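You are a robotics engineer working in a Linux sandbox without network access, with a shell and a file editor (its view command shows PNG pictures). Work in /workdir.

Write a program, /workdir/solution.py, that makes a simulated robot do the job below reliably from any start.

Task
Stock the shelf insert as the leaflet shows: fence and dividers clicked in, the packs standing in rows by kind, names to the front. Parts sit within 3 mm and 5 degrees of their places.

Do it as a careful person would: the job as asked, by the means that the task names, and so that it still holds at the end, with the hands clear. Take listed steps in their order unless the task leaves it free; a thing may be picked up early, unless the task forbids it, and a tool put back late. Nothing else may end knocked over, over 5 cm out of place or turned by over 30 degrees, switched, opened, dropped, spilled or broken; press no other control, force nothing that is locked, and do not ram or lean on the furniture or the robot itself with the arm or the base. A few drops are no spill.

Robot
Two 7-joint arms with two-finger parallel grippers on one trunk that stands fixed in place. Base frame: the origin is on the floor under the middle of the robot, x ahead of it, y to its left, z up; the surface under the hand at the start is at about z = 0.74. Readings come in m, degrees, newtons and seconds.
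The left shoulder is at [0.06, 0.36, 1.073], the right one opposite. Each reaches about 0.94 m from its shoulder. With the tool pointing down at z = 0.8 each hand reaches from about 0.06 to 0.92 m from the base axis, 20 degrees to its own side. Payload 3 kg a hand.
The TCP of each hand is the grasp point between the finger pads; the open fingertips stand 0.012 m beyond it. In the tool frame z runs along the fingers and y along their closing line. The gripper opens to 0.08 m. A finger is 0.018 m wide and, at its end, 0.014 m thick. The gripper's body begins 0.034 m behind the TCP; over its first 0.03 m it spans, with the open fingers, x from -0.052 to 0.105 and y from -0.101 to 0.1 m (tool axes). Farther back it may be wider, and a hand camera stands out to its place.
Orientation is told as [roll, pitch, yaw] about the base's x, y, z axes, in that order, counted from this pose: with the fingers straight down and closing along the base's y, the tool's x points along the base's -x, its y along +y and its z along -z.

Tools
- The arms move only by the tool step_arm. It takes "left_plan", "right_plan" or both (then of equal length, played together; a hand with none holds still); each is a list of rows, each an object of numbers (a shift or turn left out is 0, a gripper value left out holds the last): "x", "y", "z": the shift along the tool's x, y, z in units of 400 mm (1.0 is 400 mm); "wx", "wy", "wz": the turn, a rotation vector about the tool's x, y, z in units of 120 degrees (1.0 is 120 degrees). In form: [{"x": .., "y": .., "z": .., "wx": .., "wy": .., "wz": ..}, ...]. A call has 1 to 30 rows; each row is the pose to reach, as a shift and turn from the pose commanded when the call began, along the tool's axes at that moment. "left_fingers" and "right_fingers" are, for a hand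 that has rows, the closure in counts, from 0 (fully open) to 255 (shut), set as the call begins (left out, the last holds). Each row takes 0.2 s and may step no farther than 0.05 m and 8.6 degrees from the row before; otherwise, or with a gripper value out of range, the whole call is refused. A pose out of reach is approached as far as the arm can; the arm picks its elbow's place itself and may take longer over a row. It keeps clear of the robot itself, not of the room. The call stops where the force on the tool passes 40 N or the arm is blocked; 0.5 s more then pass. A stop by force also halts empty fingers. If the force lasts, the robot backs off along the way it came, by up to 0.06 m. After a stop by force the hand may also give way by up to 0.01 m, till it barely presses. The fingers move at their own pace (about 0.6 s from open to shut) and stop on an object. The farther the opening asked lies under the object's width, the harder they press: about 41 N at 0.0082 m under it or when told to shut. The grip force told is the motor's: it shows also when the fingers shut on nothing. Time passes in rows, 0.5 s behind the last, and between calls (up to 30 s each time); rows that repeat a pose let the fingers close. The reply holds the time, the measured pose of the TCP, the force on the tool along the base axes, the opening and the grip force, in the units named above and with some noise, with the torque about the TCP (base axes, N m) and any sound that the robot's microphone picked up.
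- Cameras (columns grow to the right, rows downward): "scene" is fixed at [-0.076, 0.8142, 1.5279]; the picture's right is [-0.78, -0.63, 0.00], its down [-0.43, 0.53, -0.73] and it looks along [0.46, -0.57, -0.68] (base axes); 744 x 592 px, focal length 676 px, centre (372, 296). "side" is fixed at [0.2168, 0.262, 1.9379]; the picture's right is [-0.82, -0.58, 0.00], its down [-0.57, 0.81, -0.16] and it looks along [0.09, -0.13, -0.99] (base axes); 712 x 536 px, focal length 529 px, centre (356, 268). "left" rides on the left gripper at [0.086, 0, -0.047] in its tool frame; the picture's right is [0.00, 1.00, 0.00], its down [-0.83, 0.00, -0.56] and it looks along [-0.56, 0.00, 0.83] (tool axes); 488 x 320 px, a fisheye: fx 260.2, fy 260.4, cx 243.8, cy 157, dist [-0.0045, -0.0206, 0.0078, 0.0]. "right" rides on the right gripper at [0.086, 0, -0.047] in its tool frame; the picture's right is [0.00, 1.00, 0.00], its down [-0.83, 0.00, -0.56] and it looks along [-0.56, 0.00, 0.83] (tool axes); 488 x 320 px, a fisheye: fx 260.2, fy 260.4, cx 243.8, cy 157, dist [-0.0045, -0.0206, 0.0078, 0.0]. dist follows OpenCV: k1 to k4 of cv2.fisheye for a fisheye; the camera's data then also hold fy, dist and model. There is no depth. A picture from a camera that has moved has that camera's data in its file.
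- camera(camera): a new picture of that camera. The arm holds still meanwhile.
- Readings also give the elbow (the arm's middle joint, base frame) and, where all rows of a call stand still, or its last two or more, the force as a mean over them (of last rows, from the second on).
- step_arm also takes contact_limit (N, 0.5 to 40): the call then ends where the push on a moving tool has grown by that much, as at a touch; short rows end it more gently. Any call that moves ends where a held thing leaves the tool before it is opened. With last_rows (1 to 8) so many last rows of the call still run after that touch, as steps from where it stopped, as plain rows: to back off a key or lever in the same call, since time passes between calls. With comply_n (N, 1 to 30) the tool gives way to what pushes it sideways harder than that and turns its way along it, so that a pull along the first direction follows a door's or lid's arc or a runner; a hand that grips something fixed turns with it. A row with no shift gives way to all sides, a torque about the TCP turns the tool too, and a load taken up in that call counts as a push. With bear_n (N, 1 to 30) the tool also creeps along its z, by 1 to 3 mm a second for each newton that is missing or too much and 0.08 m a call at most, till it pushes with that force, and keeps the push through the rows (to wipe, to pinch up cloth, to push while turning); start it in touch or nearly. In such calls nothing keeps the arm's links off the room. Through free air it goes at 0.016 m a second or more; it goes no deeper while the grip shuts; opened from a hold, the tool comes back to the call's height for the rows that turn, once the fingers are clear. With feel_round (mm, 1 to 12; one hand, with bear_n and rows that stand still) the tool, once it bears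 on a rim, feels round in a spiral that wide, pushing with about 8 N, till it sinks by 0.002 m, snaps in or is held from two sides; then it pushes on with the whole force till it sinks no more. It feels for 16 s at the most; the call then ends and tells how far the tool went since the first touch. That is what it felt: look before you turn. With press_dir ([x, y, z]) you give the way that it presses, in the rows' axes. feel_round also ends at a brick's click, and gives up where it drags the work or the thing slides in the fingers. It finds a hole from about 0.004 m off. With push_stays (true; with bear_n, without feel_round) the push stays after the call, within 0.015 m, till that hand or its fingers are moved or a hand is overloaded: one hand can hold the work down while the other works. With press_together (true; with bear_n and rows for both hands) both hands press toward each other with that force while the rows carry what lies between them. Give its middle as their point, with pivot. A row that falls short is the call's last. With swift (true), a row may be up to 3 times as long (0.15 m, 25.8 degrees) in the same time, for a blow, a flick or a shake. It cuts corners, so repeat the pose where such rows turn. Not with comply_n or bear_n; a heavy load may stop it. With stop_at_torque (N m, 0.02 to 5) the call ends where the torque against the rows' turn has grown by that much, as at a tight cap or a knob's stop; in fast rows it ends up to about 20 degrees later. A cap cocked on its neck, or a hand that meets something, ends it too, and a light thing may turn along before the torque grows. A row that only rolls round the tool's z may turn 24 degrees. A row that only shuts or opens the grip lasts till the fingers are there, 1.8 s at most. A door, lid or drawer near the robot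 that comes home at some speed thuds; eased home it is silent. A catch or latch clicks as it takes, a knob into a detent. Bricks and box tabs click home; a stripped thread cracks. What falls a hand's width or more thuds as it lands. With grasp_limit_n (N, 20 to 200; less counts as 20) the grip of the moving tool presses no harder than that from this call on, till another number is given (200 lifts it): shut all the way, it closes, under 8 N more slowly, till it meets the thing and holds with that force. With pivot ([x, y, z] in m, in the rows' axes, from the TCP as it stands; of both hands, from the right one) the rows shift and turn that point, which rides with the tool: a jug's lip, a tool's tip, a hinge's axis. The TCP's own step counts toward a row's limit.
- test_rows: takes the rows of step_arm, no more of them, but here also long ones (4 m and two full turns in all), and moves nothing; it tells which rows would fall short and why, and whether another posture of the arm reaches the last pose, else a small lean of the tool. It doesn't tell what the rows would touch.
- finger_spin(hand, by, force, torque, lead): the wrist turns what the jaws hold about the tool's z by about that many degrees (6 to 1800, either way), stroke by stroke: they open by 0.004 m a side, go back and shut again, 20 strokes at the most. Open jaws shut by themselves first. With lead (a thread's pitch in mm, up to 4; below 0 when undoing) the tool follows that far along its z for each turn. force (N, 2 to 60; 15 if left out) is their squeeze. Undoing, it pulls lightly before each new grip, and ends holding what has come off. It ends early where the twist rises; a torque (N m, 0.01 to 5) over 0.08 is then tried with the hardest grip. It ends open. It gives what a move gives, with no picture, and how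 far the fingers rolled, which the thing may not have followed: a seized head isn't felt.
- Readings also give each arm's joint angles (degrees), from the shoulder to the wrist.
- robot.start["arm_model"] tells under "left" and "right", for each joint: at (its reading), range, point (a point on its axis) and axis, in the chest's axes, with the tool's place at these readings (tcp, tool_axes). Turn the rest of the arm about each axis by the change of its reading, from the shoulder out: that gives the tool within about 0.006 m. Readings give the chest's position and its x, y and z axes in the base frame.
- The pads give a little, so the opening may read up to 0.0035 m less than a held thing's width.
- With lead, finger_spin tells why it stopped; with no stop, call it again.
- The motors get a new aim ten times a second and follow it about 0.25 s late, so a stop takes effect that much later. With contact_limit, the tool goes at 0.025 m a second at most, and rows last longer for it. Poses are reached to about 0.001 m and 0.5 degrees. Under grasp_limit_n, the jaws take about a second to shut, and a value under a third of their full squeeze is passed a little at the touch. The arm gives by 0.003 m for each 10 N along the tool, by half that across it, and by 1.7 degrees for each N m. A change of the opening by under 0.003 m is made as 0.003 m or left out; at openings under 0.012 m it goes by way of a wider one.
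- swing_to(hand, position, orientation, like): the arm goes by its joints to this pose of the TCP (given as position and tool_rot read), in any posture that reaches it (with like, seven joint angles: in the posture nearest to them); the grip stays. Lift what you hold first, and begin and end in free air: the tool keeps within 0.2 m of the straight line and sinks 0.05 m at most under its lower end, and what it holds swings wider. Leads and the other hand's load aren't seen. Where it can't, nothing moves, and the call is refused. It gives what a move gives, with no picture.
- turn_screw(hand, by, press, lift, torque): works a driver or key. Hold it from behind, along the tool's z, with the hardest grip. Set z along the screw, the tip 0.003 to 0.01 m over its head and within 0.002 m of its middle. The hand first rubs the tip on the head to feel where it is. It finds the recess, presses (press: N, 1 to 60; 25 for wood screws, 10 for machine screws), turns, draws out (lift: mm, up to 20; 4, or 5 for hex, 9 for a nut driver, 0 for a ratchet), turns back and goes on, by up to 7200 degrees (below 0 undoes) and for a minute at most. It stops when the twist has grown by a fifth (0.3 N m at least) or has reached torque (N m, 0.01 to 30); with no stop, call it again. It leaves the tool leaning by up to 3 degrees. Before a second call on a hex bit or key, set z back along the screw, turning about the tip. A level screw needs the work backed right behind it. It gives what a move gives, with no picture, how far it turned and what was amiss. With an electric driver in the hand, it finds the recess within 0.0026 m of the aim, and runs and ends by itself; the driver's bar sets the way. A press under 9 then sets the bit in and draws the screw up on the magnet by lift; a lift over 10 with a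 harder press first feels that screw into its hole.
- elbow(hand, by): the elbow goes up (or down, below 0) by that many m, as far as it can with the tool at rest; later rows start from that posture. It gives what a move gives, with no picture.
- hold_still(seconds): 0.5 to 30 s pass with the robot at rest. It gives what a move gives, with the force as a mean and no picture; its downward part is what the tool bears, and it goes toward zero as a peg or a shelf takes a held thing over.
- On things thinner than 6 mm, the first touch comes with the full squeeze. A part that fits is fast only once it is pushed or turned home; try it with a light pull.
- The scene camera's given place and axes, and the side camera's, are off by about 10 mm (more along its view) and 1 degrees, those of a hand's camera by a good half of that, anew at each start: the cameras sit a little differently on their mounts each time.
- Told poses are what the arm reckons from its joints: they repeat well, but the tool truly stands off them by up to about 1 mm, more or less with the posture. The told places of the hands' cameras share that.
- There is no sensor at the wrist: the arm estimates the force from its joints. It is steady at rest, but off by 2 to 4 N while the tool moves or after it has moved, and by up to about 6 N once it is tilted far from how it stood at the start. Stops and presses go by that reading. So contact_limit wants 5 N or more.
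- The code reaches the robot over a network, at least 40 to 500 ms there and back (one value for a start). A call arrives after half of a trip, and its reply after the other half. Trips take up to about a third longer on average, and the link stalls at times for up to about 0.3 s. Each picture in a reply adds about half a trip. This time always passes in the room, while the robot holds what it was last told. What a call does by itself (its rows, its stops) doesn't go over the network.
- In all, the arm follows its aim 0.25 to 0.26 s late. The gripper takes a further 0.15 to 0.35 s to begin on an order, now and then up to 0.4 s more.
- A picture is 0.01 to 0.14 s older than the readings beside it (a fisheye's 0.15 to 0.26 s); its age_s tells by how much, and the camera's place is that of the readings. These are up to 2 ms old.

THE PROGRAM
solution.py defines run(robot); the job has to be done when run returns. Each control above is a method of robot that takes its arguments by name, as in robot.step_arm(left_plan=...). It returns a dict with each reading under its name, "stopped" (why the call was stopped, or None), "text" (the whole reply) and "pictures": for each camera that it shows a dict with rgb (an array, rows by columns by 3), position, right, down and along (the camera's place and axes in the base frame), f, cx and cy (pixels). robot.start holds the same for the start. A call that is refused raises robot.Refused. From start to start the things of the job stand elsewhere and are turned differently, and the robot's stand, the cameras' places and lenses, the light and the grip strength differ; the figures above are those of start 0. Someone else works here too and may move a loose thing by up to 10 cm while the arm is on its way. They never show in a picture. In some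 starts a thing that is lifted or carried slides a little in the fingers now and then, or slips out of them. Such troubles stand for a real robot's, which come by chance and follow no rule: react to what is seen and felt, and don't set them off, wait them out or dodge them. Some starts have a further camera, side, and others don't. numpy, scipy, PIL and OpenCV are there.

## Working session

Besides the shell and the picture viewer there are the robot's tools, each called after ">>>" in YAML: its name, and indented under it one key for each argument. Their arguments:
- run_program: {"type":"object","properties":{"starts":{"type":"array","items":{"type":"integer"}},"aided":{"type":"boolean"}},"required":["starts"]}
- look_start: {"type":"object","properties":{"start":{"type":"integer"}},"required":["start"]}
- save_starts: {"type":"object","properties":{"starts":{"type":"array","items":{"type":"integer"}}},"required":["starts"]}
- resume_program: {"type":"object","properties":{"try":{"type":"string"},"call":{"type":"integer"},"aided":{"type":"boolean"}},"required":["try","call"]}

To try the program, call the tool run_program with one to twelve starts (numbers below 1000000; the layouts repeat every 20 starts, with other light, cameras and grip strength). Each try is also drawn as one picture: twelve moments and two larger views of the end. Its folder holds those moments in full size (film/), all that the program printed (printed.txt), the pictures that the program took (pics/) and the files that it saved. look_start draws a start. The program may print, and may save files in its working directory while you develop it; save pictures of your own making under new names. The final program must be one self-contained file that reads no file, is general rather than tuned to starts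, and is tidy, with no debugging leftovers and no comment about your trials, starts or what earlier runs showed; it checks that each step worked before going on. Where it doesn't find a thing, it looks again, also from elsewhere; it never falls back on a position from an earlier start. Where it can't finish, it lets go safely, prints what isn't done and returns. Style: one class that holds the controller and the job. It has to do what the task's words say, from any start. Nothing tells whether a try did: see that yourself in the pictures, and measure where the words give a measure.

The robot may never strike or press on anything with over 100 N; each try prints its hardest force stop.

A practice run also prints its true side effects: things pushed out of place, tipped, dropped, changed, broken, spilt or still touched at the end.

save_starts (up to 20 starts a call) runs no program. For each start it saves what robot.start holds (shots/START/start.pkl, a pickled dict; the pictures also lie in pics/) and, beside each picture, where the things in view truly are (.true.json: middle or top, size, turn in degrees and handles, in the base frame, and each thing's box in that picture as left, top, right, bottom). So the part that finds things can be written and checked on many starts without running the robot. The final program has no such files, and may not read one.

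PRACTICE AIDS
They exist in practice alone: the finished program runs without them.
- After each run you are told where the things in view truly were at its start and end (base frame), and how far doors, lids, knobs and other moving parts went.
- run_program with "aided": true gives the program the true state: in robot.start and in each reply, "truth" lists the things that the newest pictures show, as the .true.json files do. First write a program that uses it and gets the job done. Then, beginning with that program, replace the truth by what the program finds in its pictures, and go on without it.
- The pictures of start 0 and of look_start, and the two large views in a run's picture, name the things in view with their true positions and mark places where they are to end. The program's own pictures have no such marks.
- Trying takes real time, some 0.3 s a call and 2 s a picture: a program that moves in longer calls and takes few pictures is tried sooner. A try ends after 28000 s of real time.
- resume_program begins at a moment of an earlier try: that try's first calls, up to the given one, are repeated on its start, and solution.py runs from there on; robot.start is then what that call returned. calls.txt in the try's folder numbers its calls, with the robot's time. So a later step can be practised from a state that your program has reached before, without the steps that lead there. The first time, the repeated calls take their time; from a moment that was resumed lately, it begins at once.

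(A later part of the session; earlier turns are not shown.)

```bash
cd /workdir; ls; wc -l src/*.py; cat mk.sh; cat ed.py; cat q2.py; cat r5.py
```

```text
an1.py
an2.py
an3.py
an4.py
b1.py
b2.py
b2s.py
b3.py
b3s.py
b5.py
b6.py
base.py
cal1.py
dbg.py
dev.py
e1.py
e2.py
e3.py
e4.py
ed.py
ev.py
ex1.py
ex2.py
ex3.py
ex4.py
ex5.py
ex6.py
faces.py
fe.py
fitins.py
k1.py
k2.py
k3.py
kin.py
lay.pkl
lay.py
lay2.py
leaf.py
leaf2.py
leaf3.py
lg.sh
mk.sh
mont.py
o0
o1
ortho.py
pics
q1.py
q2.py
q3.py
r1.py
r2.py
r3.py
r4.py
r5.py
r6.py
rp.py
runs
shots
sl.py
sm.sh
solution.py
src
src_018
src_022
src_024
src_v1
start0
t1.py
t10.py
t2.py
t3.py
t4.py
t5.py
t6.py
t7.py
t8.py
t9.py
tab.py
tp.py
tq.py
tr.py
v
vis0.py
xa.py
xb.py
xc.py
xd.py
xe.py
xf.py
xi.py
   141 src/a_head.py
   182 src/b_geom.py
   468 src/c_see.py
   252 src/d_arm.py
   386 src/e_plan.py
   350 src/f_job.py
  1779 total
#!/bin/bash
cd /workdir; cat src/*.py dbg.py $1 > solution.py; python -c "import solution"
def sub(p,a,b,n=1):
    s=open(p).read(); assert s.count(a)>=1,(p,a); open(p,'w').write(s.replace(a,b))
def cut(p,a,b,new):
    s=open(p).read(); i=s.index(a); j=s.index(b,i) if b else len(s); open(p,'w').write(s[:i]+new+s[j:])
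A,B,C,D,E,F=['src/%s.py'%n for n in('a_head','b_geom','c_see','d_arm','e_plan','f_job')]
from tq import *
def case(j):
    L=[]; s=world(1,L); s.table,th=pickle.load(open(f'v/case{j}.pkl','rb'))
    s.things=[s.new_thing(k,p) for k,p,c in th]
    for t,(k,p,c) in zip(s.things,th): t.clicked=c
    out=[]; mock(s,L,out)
    bad=[t for t in s.loose() if s.in_insert(t.pose,.05*(t.pose[2,2]<.99)) and s.place_of(t) is None]
    return s,bad[0],L,out
if __name__=='__main__':
  s,t,L,out=case(19); I=np.linalg.inv(s.insert.pose)
  for o in s.things:
    if s.in_insert(o.pose,.1): print(o.kind,(I@o.pose)[:3,3]*1000)
  others=s.but(t); skin=np.vstack((t.model.corners,t.model.points[:500])); points=skin[s.apply(t.pose,skin)[:,2]>s.apply(t.pose,skin)[:,2].min()+.003]
  grips=[g for g in s.grips('day',False) if (t.pose@g.taken)[2,2]<-.9 and np.array_equal(g.pose,g.taken) and s.pick_opening(t,g,[])]
  print(len(grips))
  for d in (0,.008,.013,.015,.017,.02):
    p=s.nudged(t.pose,(0,d,0,0,0,0)); f=[(s.room([p@g.pose],s.hand_points(g.width+.004)[0],others),s.room([p@g.pose],s.body_skin,others),g.depth) for g in grips]
    print(d,s.room([p],points,others),np.array(sorted(f,key=lambda a:-min(a[0],a[1]-.003))[0])*1000, s.plan_slide(t,p) is not None)
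from tq import *
import os
for j in map(int,sys.argv[1:]):
    L=[]; s=world(1,L); s.table,th=pickle.load(open(f'v/case{j}.pkl','rb'))
    s.things=[s.new_thing(k,p) for k,p,c in th]
    for t,(k,p,c) in zip(s.things,th): t.clicked=c
    out=[]; mock(s,L,out); t0=time.time()
    bad=[t for t in s.loose() if s.in_insert(t.pose,.05*(t.pose[2,2]<.99)) and s.place_of(t) is None]
    desc=[f'{t.kind} {(np.linalg.inv(s.insert.pose)@t.pose)[:3,3]*100} up{t.pose[2,:3]} x{t.pose[:2,0]}' for t in bad]
    for t in bad:
        for k in range(4):
            if not s.in_insert(t.pose,.05) or s.place_of(t) is not None: break
            try:
                s.stock(t); p=[a for a in L if a[0]=='plan']
                if p and not out[-1:][0].startswith(('drag','handover')) if out else 0: out.append(f'w{p[-1][4]} d{p[-1][5]} {p[-1][7]}')
            except RuntimeError as e: out.append(str(e)); s.setbacks+=1; break
    print(j,desc,*[o[:90] for o in out],round(time.time()-t0),sep=' | ',flush=True)
```

```bash
cd /workdir; cat src/a_head.py src/b_geom.py
```

```text
"""Stock the shelf insert: click in the fence and the dividers, then stand the packs in their lanes.

Every thing is described once, as coloured boxes with a print.  That description serves to find the
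things in the hand cameras' pictures, to measure their poses and to keep the hands clear of them.
A pose is a 4 x 4 matrix.  A thing's x runs along its length, its front looks along -y, its z is up.
"""
from itertools import islice, product
from types import SimpleNamespace

import cv2
import numpy as np
from scipy import ndimage
from scipy.spatial import ConvexHull, cKDTree
from scipy.spatial.transform import Rotation

TABLE_Z = 0.74
SIDES = {'left': 1, 'right': -1}
SHOULDER = np.array((0.06, 0.36, 1.073))
PARKED_JOINTS = (-20, -30, 0, 125, 0, 80, -20)
DOWN = np.diag((-1.0, 1.0, -1.0, 1.0))  # the tool with its fingers straight down
TIP = 0.012  # how far the fingertips stand beyond the TCP
CAMERA_AT, CAMERA_TILT = (0.086, 0, -0.047), 34.2
SAFE_Z = TABLE_Z + 0.105  # nothing that stands on the table or in the insert, but the leaflet, is as high

# Pictures for the first survey: the point looked at (y toward the hand's side), distance, tilt and yaw.
SURVEY = [((0.5, 0.55), 0.42, 25, 80), ((0.5, 0.33), 0.42, 25, 80), ((0.45, 0.45), 0.42, 15, 0),
          ((0.68, 0.3), 0.44, 28, 0), ((0.5, 0.5), 0.42, 15, -90), ((0.5, 0.25), 0.42, 15, -90),
          ((0.55, 0), 0.42, 15, -90), ((0.5, 0), 0.42, 20, 0)]
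# Pictures of the insert that calibrate a hand's camera: distance, tilt and yaw.
ORBIT = [(0.3, 20, 45), (0.26, 45, 0), (0.3, 5, 0), (0.25, 34, -45), (0.26, 34, -90), (0.3, 10, -90), (0.28, 45, -135)]

STEPS = ('fence', 'divider', 'day', 'night', 'liner')
BLADES, SOFT = ('fence', 'divider'), ('day', 'night')
COUNTS = {'fence': 1, 'liner': 4, 'night': 3, 'day': 5, 'divider': 2}

# Colours as lit from above.  'any' stands for what cannot be foretold.
COLOURS = {
    'table': (130, 99, 69), 'white': (210, 208, 202), 'teal': (86, 128, 132), 'slate': (64, 70, 80),
    'orange': (212, 132, 94), 'maroon': (102, 59, 64), 'lilac': (172, 157, 188), 'indigo': (80, 66, 116),
    'red': (138, 50, 42), 'any': (1, 255, 1),
}
WHITE, ANY = (list(COLOURS).index(name) for name in ('white', 'any'))
FADED = 0.6  # how far the colour around a print passes for the print's own, as in glare or from afar

TONE_WEIGHTS = (1, 1, 0.4)
EDGE_SHARES = {'day': 0.42, 'night': 0.33}  # soft packs keep less closely to their model's edges
MATCH = 0.7  # the least correlation by which a pack's face is known

FLOOR, GROOVE = 0.014, 0.008  # heights of the insert's floor and grooves
BLADE, FOOT = 0.004, 0.006  # thicknesses of the blade and the foot of fence and dividers
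HOVER = 0.05  # how far back from a grip the hand takes its last look
RELEASE = 0.006  # how much wider than a thing the fingers open to let it go
LEANS = (0, *range(-2, -13, -1), *range(3, 13, 3))  # degrees by which a pack may lean forward as it is set down
# In m and degrees: a pack is at its place; it is as close to it as the task asks; it needs no correction.
NEARLY, ALLOWED, EXACTLY = (0.012, 12), (0.003, 5), (0.0015, 2.8)
PRESS = {True: 0.0048, False: 0.0028}  # how far the fingers press on a soft or a rigid thing to slide it
LOST_MOTION = 0.0003  # how far they then go beyond its place
SLIDING_GAP = 0.03  # how far apart the fingers are then
NEIGHBOURHOOD = 0.15  # how far around a thing others may be in the hand's way
LYING = 97  # degrees by which a fence or divider has rolled when it lies on its side
HANDOVER_AT = (0.52, 0, 1.05)
ROUNDS = 110  # how many steps the job may take
# Shifts, along and across, that are tried in turn when a fence or divider does not go into its groove.
SEARCH = [(0, 0), (-0.0016, 0), (0.0016, 0), (-0.0032, 0), (0.0032, 0), (0, 0.0016), (0, -0.0016)]

# The lanes: offset along the insert's x and distance from pack to pack.
LANES = {'day': (-0.114, 0.0411), 'night': (0, 0.0672), 'liner': (0.114, 0.0512)}

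# How freely a thing may move along x, y, z and about them.
FREE, LEVEL = np.ones(6), np.array((1, 1, 0, 0, 0, 1))

# The room that a finger, from its pad, and the rest of the hand take up: boxes in the tool's axes, in mm.
FINGER = [(-9, 9, 0, 14.5, 8, 12), (-9, 9, 0, 16.5, 3, 8), (-9, 9, 0, 18.5, -2, 3), (-9, 9, 0, 20, -6, -2),
          (-11, 11, 2, 26, -34, -6)]
BODY = [(-52, 105, -101, 101, -110, -34), (-65, 65, -65, 65, -300, -110)]

# Boxes of each kind of thing: colour, (x from, to, y from, to, z from, to) and bevel, in mm.
SHAPES = {
    'insert': [('white', (-173, 173, -124.5, 124.5, 0, 8), 0), ('white', (-173, 173, -124.5, -101.5, 0, 14), 0),
               ('white', (-173, 173, 120.5, 124.5, 0, 42), 0), ('white', (-173, -169, -101.5, 124.5, 0, 30), 0),
               ('white', (169, 173, -101.5, 124.5, 0, 30), 0), ('white', (-169, -66.5, -82.5, 121, 0, 14), 0),
               ('white', (-48, 48, -82.5, 121, 0, 14), 0), ('white', (66.5, 169, -82.5, 121, 0, 14), 0)],
    'leaflet': [('white', (-210, 210, -77, 77, -133, 133), 0)],  # a wedge: its front leans back
    'fence': [('red', (-168, 168, -2, 2, -18, 18), 0), ('red', (-168, 168, -8, 8, -18, -12), 0)],
    'divider': [('slate', (-100.5, 100.5, -2, 2, -26, 26), 0), ('slate', (-100.5, 100.5, -8, 8, -26, -20), 0)],
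    'day': [('white', (-45.5, 45.5, -17, 17, -39.5, 39.5), (4, 3, 2))],
    'night': [('orange', (-44, 44, -27.5, 27.5, -39.5, 39.5), (4, 3, 2))],
    'liner': [('lilac', (-47, 47, -22.5, 22.5, -34, 34), 0)],
    'finger': [('any', (-11, 11, -1, 16, -8, 13), 0), ('any', (-12, 12, 4, 28, -40, -6), 0)],
    'hand': [('any', box, 0) for box in BODY],
}

# A face's outward normal and the two directions, right and up, in which its print is given.
FACES = {'top': ((0, 0, 1), (1, 0, 0), (0, 1, 0)), 'bottom': ((0, 0, -1), (1, 0, 0), (0, -1, 0)),
         'front': ((0, -1, 0), (1, 0, 0), (0, 0, 1)), 'back': ((0, 1, 0), (-1, 0, 0), (0, 0, 1)),
         'left': ((-1, 0, 0), (0, -1, 0), (0, 0, 1)), 'right': ((1, 0, 0), (0, 1, 0), (0, 0, 1))}
# Outlines of the letters, each of height 1: x0, y0, x1, y1, ...; a second outline is a hole.
LETTERS = {
    'D': [(0, 0, .32, 0, .45, .06, .5, .2, .5, .8, .45, .94, .32, 1, 0, 1), (.2, .18, .3, .18, .3, .82, .2, .82)],
    'A': [(0, 0, .2, 0, .22, .24, .33, .24, .35, 0, .55, 0, .45, 1, .1, 1)],
    'Y': [(.16, 0, .36, 0, .36, .38, .52, 1, .33, 1, .26, .7, .19, 1, 0, 1, .16, .38)],
    'N': [(0, 0, .5, 0, .5, 1, 0, 1)],
    'I': [(0, 0, .19, 0, .19, 1, 0, 1)],
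    'G': [(.1, 0, .5, 0, .5, .88, .38, 1, .12, 1, 0, .85, 0, .12)],
    'H': [(0, 0, .19, 0, .19, .43, .31, .43, .31, 0, .5, 0, .5, 1, .31, 1, .31, .6, .19, .6, .19, 1, 0, 1)],
    'T': [(.13, 0, .32, 0, .32, .82, .45, .82, .45, 1, 0, 1, 0, .82, .13, .82)],
}

# Prints, in mm: face, colour and an outline, a rectangle (left, bottom, right, top) or a word with its rectangle.
PRINTS = {
    'insert': [('top', 'teal', (-158.8, -122.5, -69.2, -104.5)), ('top', 'orange', (-44.8, -122.5, 44.8, -104.5)),
               ('top', 'indigo', (69.2, -122.5, 158.8, -104.5))],
    'day': [('top', 'teal', (-60, -20, -35, -20, -16.7, 20, -60, 20)), ('top', 'teal', (-9.8, -10, 23.3, 10.8), 'DAY'),
            ('front', 'teal', (-60, -45, -34, -45, -16, 45, -60, 45)), ('front', 'teal', (-11.3, 7.5, 27.6, 32), 'DAY')],
    'night': [('top', 'white', (-18.5, -1.8, 18.5, 14), 'NIGHT'), ('front', 'white', (-25, -2.4, 25.5, 19.5), 'NIGHT'),
              ('top', 'maroon', (-50, -35, 50, -35, 50, -8, 39, -11, 30, -12, 20, -10.5, 8, -7, 0, -6.2, -8, -7,
                                 -20, -10.5, -30, -12, -39, -11, -50, -8)),
              ('front', 'maroon', (-50, -45, 50, -45, 50, -12, 39, -14.5, 30, -16, 20, -14.3, 8, -10, 0, -8.7, -8, -10,
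                                   -20, -14.3, -30, -16, -39, -14.5, -50, -12)),
              ('left', 'maroon', (-35, -45, 35, -12)), ('right', 'maroon', (-35, -45, 35, -12))],
    'liner': [('top', 'indigo', (-50, -9, 50, 9)), ('front', 'indigo', (-50, -40, 50, -6.8)),
              ('left', 'indigo', (-30, -40, 30, -6.8)), ('right', 'indigo', (-30, -40, 30, -6.8))],
}


class Stocker:
    """The controller of the two arms and the job."""

    def __init__(self, robot):
        self.robot, self.reading, self.heard = robot, robot.start, ''
        self.random = np.random.default_rng(0)
        self.palette = np.float32(list(COLOURS.values()))
        self.models = {kind: self.build_model(boxes, PRINTS.get(kind, ()), kind == 'leaflet')
                       for kind, boxes in SHAPES.items()}
        self.finger_skin = np.vstack([self.skin(box, 4) for box in FINGER])
        self.body_skin = np.vstack([self.skin(box, spacing) for box, spacing in zip(BODY, (9, 16))])
        self.mount, self.footing, self.balance = dict.fromkeys(SIDES, np.eye(4)), dict.fromkeys(SIDES, np.eye(4)), {}
        self.table, self.things, self.last_seen = None, [], np.array((0.5, 0, TABLE_Z))
        self.held, self.parked, self.setbacks = None, set(), 0
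        self.searched, self.anchored, self.inspected = True, True, False

    # ------------------------------------------------------------------ geometry

    @staticmethod
    def pose(at=(0, 0, 0), turn=(0, 0, 0)):
        """The pose at a point, turned by so many degrees about x, then y, then z."""
        out = np.eye(4)
        out[:3, :3] = Rotation.from_euler('xyz', turn, degrees=True).as_matrix()
        out[:3, 3] = at
        return out

    @staticmethod
    def nudged(pose, step):
        """The pose shifted by step[:3] and turned about its origin by the rotation vector step[3:]."""
        out = pose.copy()
        out[:3, :3] = cv2.Rodrigues(np.array(step[3:], float))[0] @ pose[:3, :3]
        out[:3, 3] += step[:3]
        return out

    def raised(self, pose, by):
        return self.nudged(pose, (0, 0, by, 0, 0, 0))

    @staticmethod
    def between(start, end):
        """The step that nudges one pose into another."""
        return np.r_[end[:3, 3] - start[:3, 3], Rotation.from_matrix(end[:3, :3] @ start[:3, :3].T).as_rotvec()]

    @staticmethod
    def apply(pose, points):
        return points @ pose[:3, :3].T + pose[:3, 3]

    @staticmethod
    def unit(vectors):
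        return vectors / (np.linalg.norm(vectors, axis=-1, keepdims=True) + 1e-12)

    @staticmethod
    def outlines(numbers, word=None):
        """The outlines of one entry of PRINTS, each with whether it is a hole."""
        points = np.reshape(numbers, (-1, 2)) / 1000
        if len(points) > 2:
            return [(points, False)]
        low, high = points
        if word is None:
            return [(np.array([low, (high[0], low[1]), high, (low[0], high[1])]), False)]
        out, width = [], 0
        for letter in word:
            shapes = [np.reshape(shape, (-1, 2)) + (width, 0) for shape in LETTERS[letter]]
            out += [(shape, index > 0) for index, shape in enumerate(shapes)]
            width = shapes[0][:, 0].max() + (0.01 if letter == 'A' else 0.07)
        return [(low + shape / (width - 0.07, 1) * (high - low), hole) for shape, hole in out]

    def build_model(self, boxes, prints, wedge):
        """Planes, print maps, edge points and coloured surface points of a thing."""
        names = list(COLOURS)
        model = SimpleNamespace(parts=[], prints={}, base=names.index(boxes[0][0]))
        segments, corners = [], []
        for colour, box, bevel in boxes:
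            points = np.array(list(product(*np.reshape(box, (3, 2))))) / 1000
            inward = -np.sign(points - points.mean(0)) * bevel / 1000
            points = np.unique(np.vstack([points + inward * (1 - axis) for axis in np.eye(3)]), axis=0)
            points = points[(points[:, 1] > 0) | (points[:, 2] < 0)] if wedge else points
            hull = ConvexHull(points)
            model.parts.append((np.unique(hull.equations.round(7) + 0.0, axis=0), names.index(colour)))
            corners.append(points)
            for one, others in enumerate(hull.neighbors):
                segments += [points[np.intersect1d(hull.simplices[one], hull.simplices[other])] for other in others
                             if other > one and not np.allclose(hull.equations[one], hull.equations[other])]
        model.corners = np.vstack(corners)
        model.low, model.high = model.corners.min(0), model.corners.max(0)
        model.radius = np.linalg.norm(model.corners, axis=1).max()
        hull = ConvexHull(model.corners)
        sides, side = np.unique(hull.equations[:, :3].round(5) + 0.0, axis=0, return_inverse=True)
        spans = np.diff(model.corners[hull.simplices], axis=1)
        areas = np.bincount(side.ravel(), np.linalg.norm(np.cross(spans[:, 0], spans[:, 1]), axis=1))
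        model.soles = self.unit(sides[areas > 0.22 * areas.max()])  # outward normals of the sides that it can rest on
        spacing = max(0.003, model.radius / 30)

        def along(pairs):
            spans = [(a, b, int(np.linalg.norm(b - a) / spacing + 0.6)) for a, b in pairs]
            return np.array([np.r_[a + (b - a) * (i + 0.5) / n, self.unit(b - a)] for a, b, n in spans for i in range(n)])

        edges = [along(segments)]
        for face, colour, *outline in prints:
            normal, right, up = np.array(FACES[face], float)
            sheet = model.prints.setdefault(face, np.full((720, 720), 255, np.uint8))
            for shape, hole in self.outlines(*outline):
                cv2.fillPoly(sheet, [np.int32((shape * 2000 + 360) * 16)], 255 if hole else names.index(colour), shift=4)
                ring = shape @ (right, up) + normal
                rim = along(zip(ring, np.roll(ring, 1, 0)))
                depth, facing, _ = self.hit(model, rim[:, :3], np.tile(-normal, (len(rim), 1)))
                rim[:, :3] -= normal * np.minimum(depth, 2)[:, None]
                edges.append(rim[facing @ normal > 0.9])
        model.edges = np.vstack(edges)

        surface = []
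        cell = max(0.004, np.sqrt(np.prod(np.sort(model.high - model.low)[1:]) / 400))
        for normal, right, up in np.array(list(FACES.values()), float):
            ticks = []
            for axis in right, up:
                first, last = sorted((model.low @ axis, model.high @ axis))
                count = int((last - first) / cell) | 1
                ticks.append(first + (last - first) * (np.arange(count) + 0.5) / count)
            origins = np.array(list(product(*ticks))) @ (right, up) + normal
            depth, facing, colour = self.hit(model, origins, np.tile(-normal, (len(origins), 1)))
            met = np.isfinite(depth)
            surface.append(np.c_[origins[met] - normal * depth[met, None], facing[met], colour[met]])
        surface = self.random.permutation(np.vstack(surface))
        model.points, model.normals, model.tints = surface[:, :3], surface[:, 3:6], surface[:, 6].astype(int)
        return model

    @staticmethod
    def hit(model, origin, rays):
        """Where rays, given in a model's own axes, meet it: distance, surface normal and colour."""
        depth, normal, colour = np.full(len(rays), np.inf), np.zeros((len(rays), 3)), np.zeros(len(rays), int)
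        for planes, tint in model.parts:
            slope = rays @ planes[:, :3].T + 1e-12
            reach = -(origin @ planes[:, :3].T + planes[:, 3]) / slope
            entries = np.where(slope < 0, reach, -np.inf)
            enter = entries.max(1)
            nearer = (enter < np.where(slope > 0, reach, np.inf).min(1)) & (enter > 0) & (enter < depth)
            depth[nearer], normal[nearer], colour[nearer] = enter[nearer], planes[entries[nearer].argmax(1), :3], tint
        for face, sheet in model.prints.items():
            outward, right, up = FACES[face]
            on = np.flatnonzero(normal @ outward > 0.7)
            spots = np.broadcast_to(origin, rays.shape)[on] + rays[on] * depth[on, None]
            ink = sheet[np.int32(spots @ up * 2000 + 360.5), np.int32(spots @ right * 2000 + 360.5)]
            colour[on[ink < 255]] = ink[ink < 255]
        return depth, normal, colour

    def trace(self, eye, rays, things):
        """What rays from a point meet first: distance, index of the thing (-1: the table), upward facing and colour."""
        depth = (eye[2] - TABLE_Z) / np.maximum(-rays[:, 2], 1e-3)
        which, upward, colour = np.full(len(rays), -1), np.ones(len(rays)), np.zeros(len(rays), int)
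        for index, thing in enumerate(things):
            offset, axes = thing.pose[:3, 3] - eye, thing.pose[:3, :3]
            gap = offset @ offset - thing.model.radius ** 2
            near = np.flatnonzero(rays @ offset > (np.sqrt(gap) if gap > 0 else -np.inf))
            if len(near):
                distance, normal, tint = self.hit(thing.model, -offset @ axes, rays[near] @ axes)
                first = distance < depth[near]
                near = near[first]
                depth[near], which[near], colour[near] = distance[first], index, tint[first]
                upward[near] = normal[first] @ axes[2]
        return depth, which, upward, colour

    def clearance(self, points, things):
        """How far each point stays from the table and from the things."""
        gap = points[:, 2] - TABLE_Z
        for thing in things:
            local = (points - thing.pose[:3, 3]) @ thing.pose[:3, :3]
            near = np.flatnonzero(((local > thing.model.low - 0.04) & (local < thing.model.high + 0.04)).all(1))
            for planes, _ in thing.model.parts:
                gap[near] = np.minimum(gap[near], (local[near] @ planes[:, :3].T + planes[:, 3]).max(1))
        return gap

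    # ------------------------------------------------------------------ cameras

    def camera(self, view):
        """The pose from which a view was taken, with the measured errors of the arm and of the camera's mount."""
        return self.footing[view.hand] @ view.told @ self.mount[view.hand]

    @staticmethod
    def project(lens, points):
        """Pixels of points given in the axes of a fisheye camera."""
        radius = np.hypot(points[..., 0], points[..., 1]) + 1e-9
        angle = np.minimum(np.arctan2(radius, points[..., 2]), 1.4)
        k, square = lens['dist'], angle * angle
        scale = angle * (1 + square * (k[0] + square * (k[1] + square * (k[2] + square * k[3])))) / radius
        return np.stack([points[..., 0] * scale * lens['f'] + lens['cx'],
                         points[..., 1] * scale * lens['fy'] + lens['cy']], -1)

    def pixels(self, view, points):
        return self.project(view.lens, self.apply(np.linalg.inv(self.camera(view)), points))

    def rays(self, view, pixels):
        """Directions, in the base frame, in which pixels look."""
        lens, k = view.lens, view.lens['dist']
        flat = (pixels - (lens['cx'], lens['cy'])) / (lens['f'], lens['fy'])
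        angle = radius = np.linalg.norm(flat, axis=1)
        for _ in range(4):
            angle = radius / np.polyval([*k[::-1], 1], angle * angle)
        return np.c_[self.unit(flat) * np.sin(angle)[:, None], np.cos(angle)] @ self.camera(view)[:3, :3].T
```

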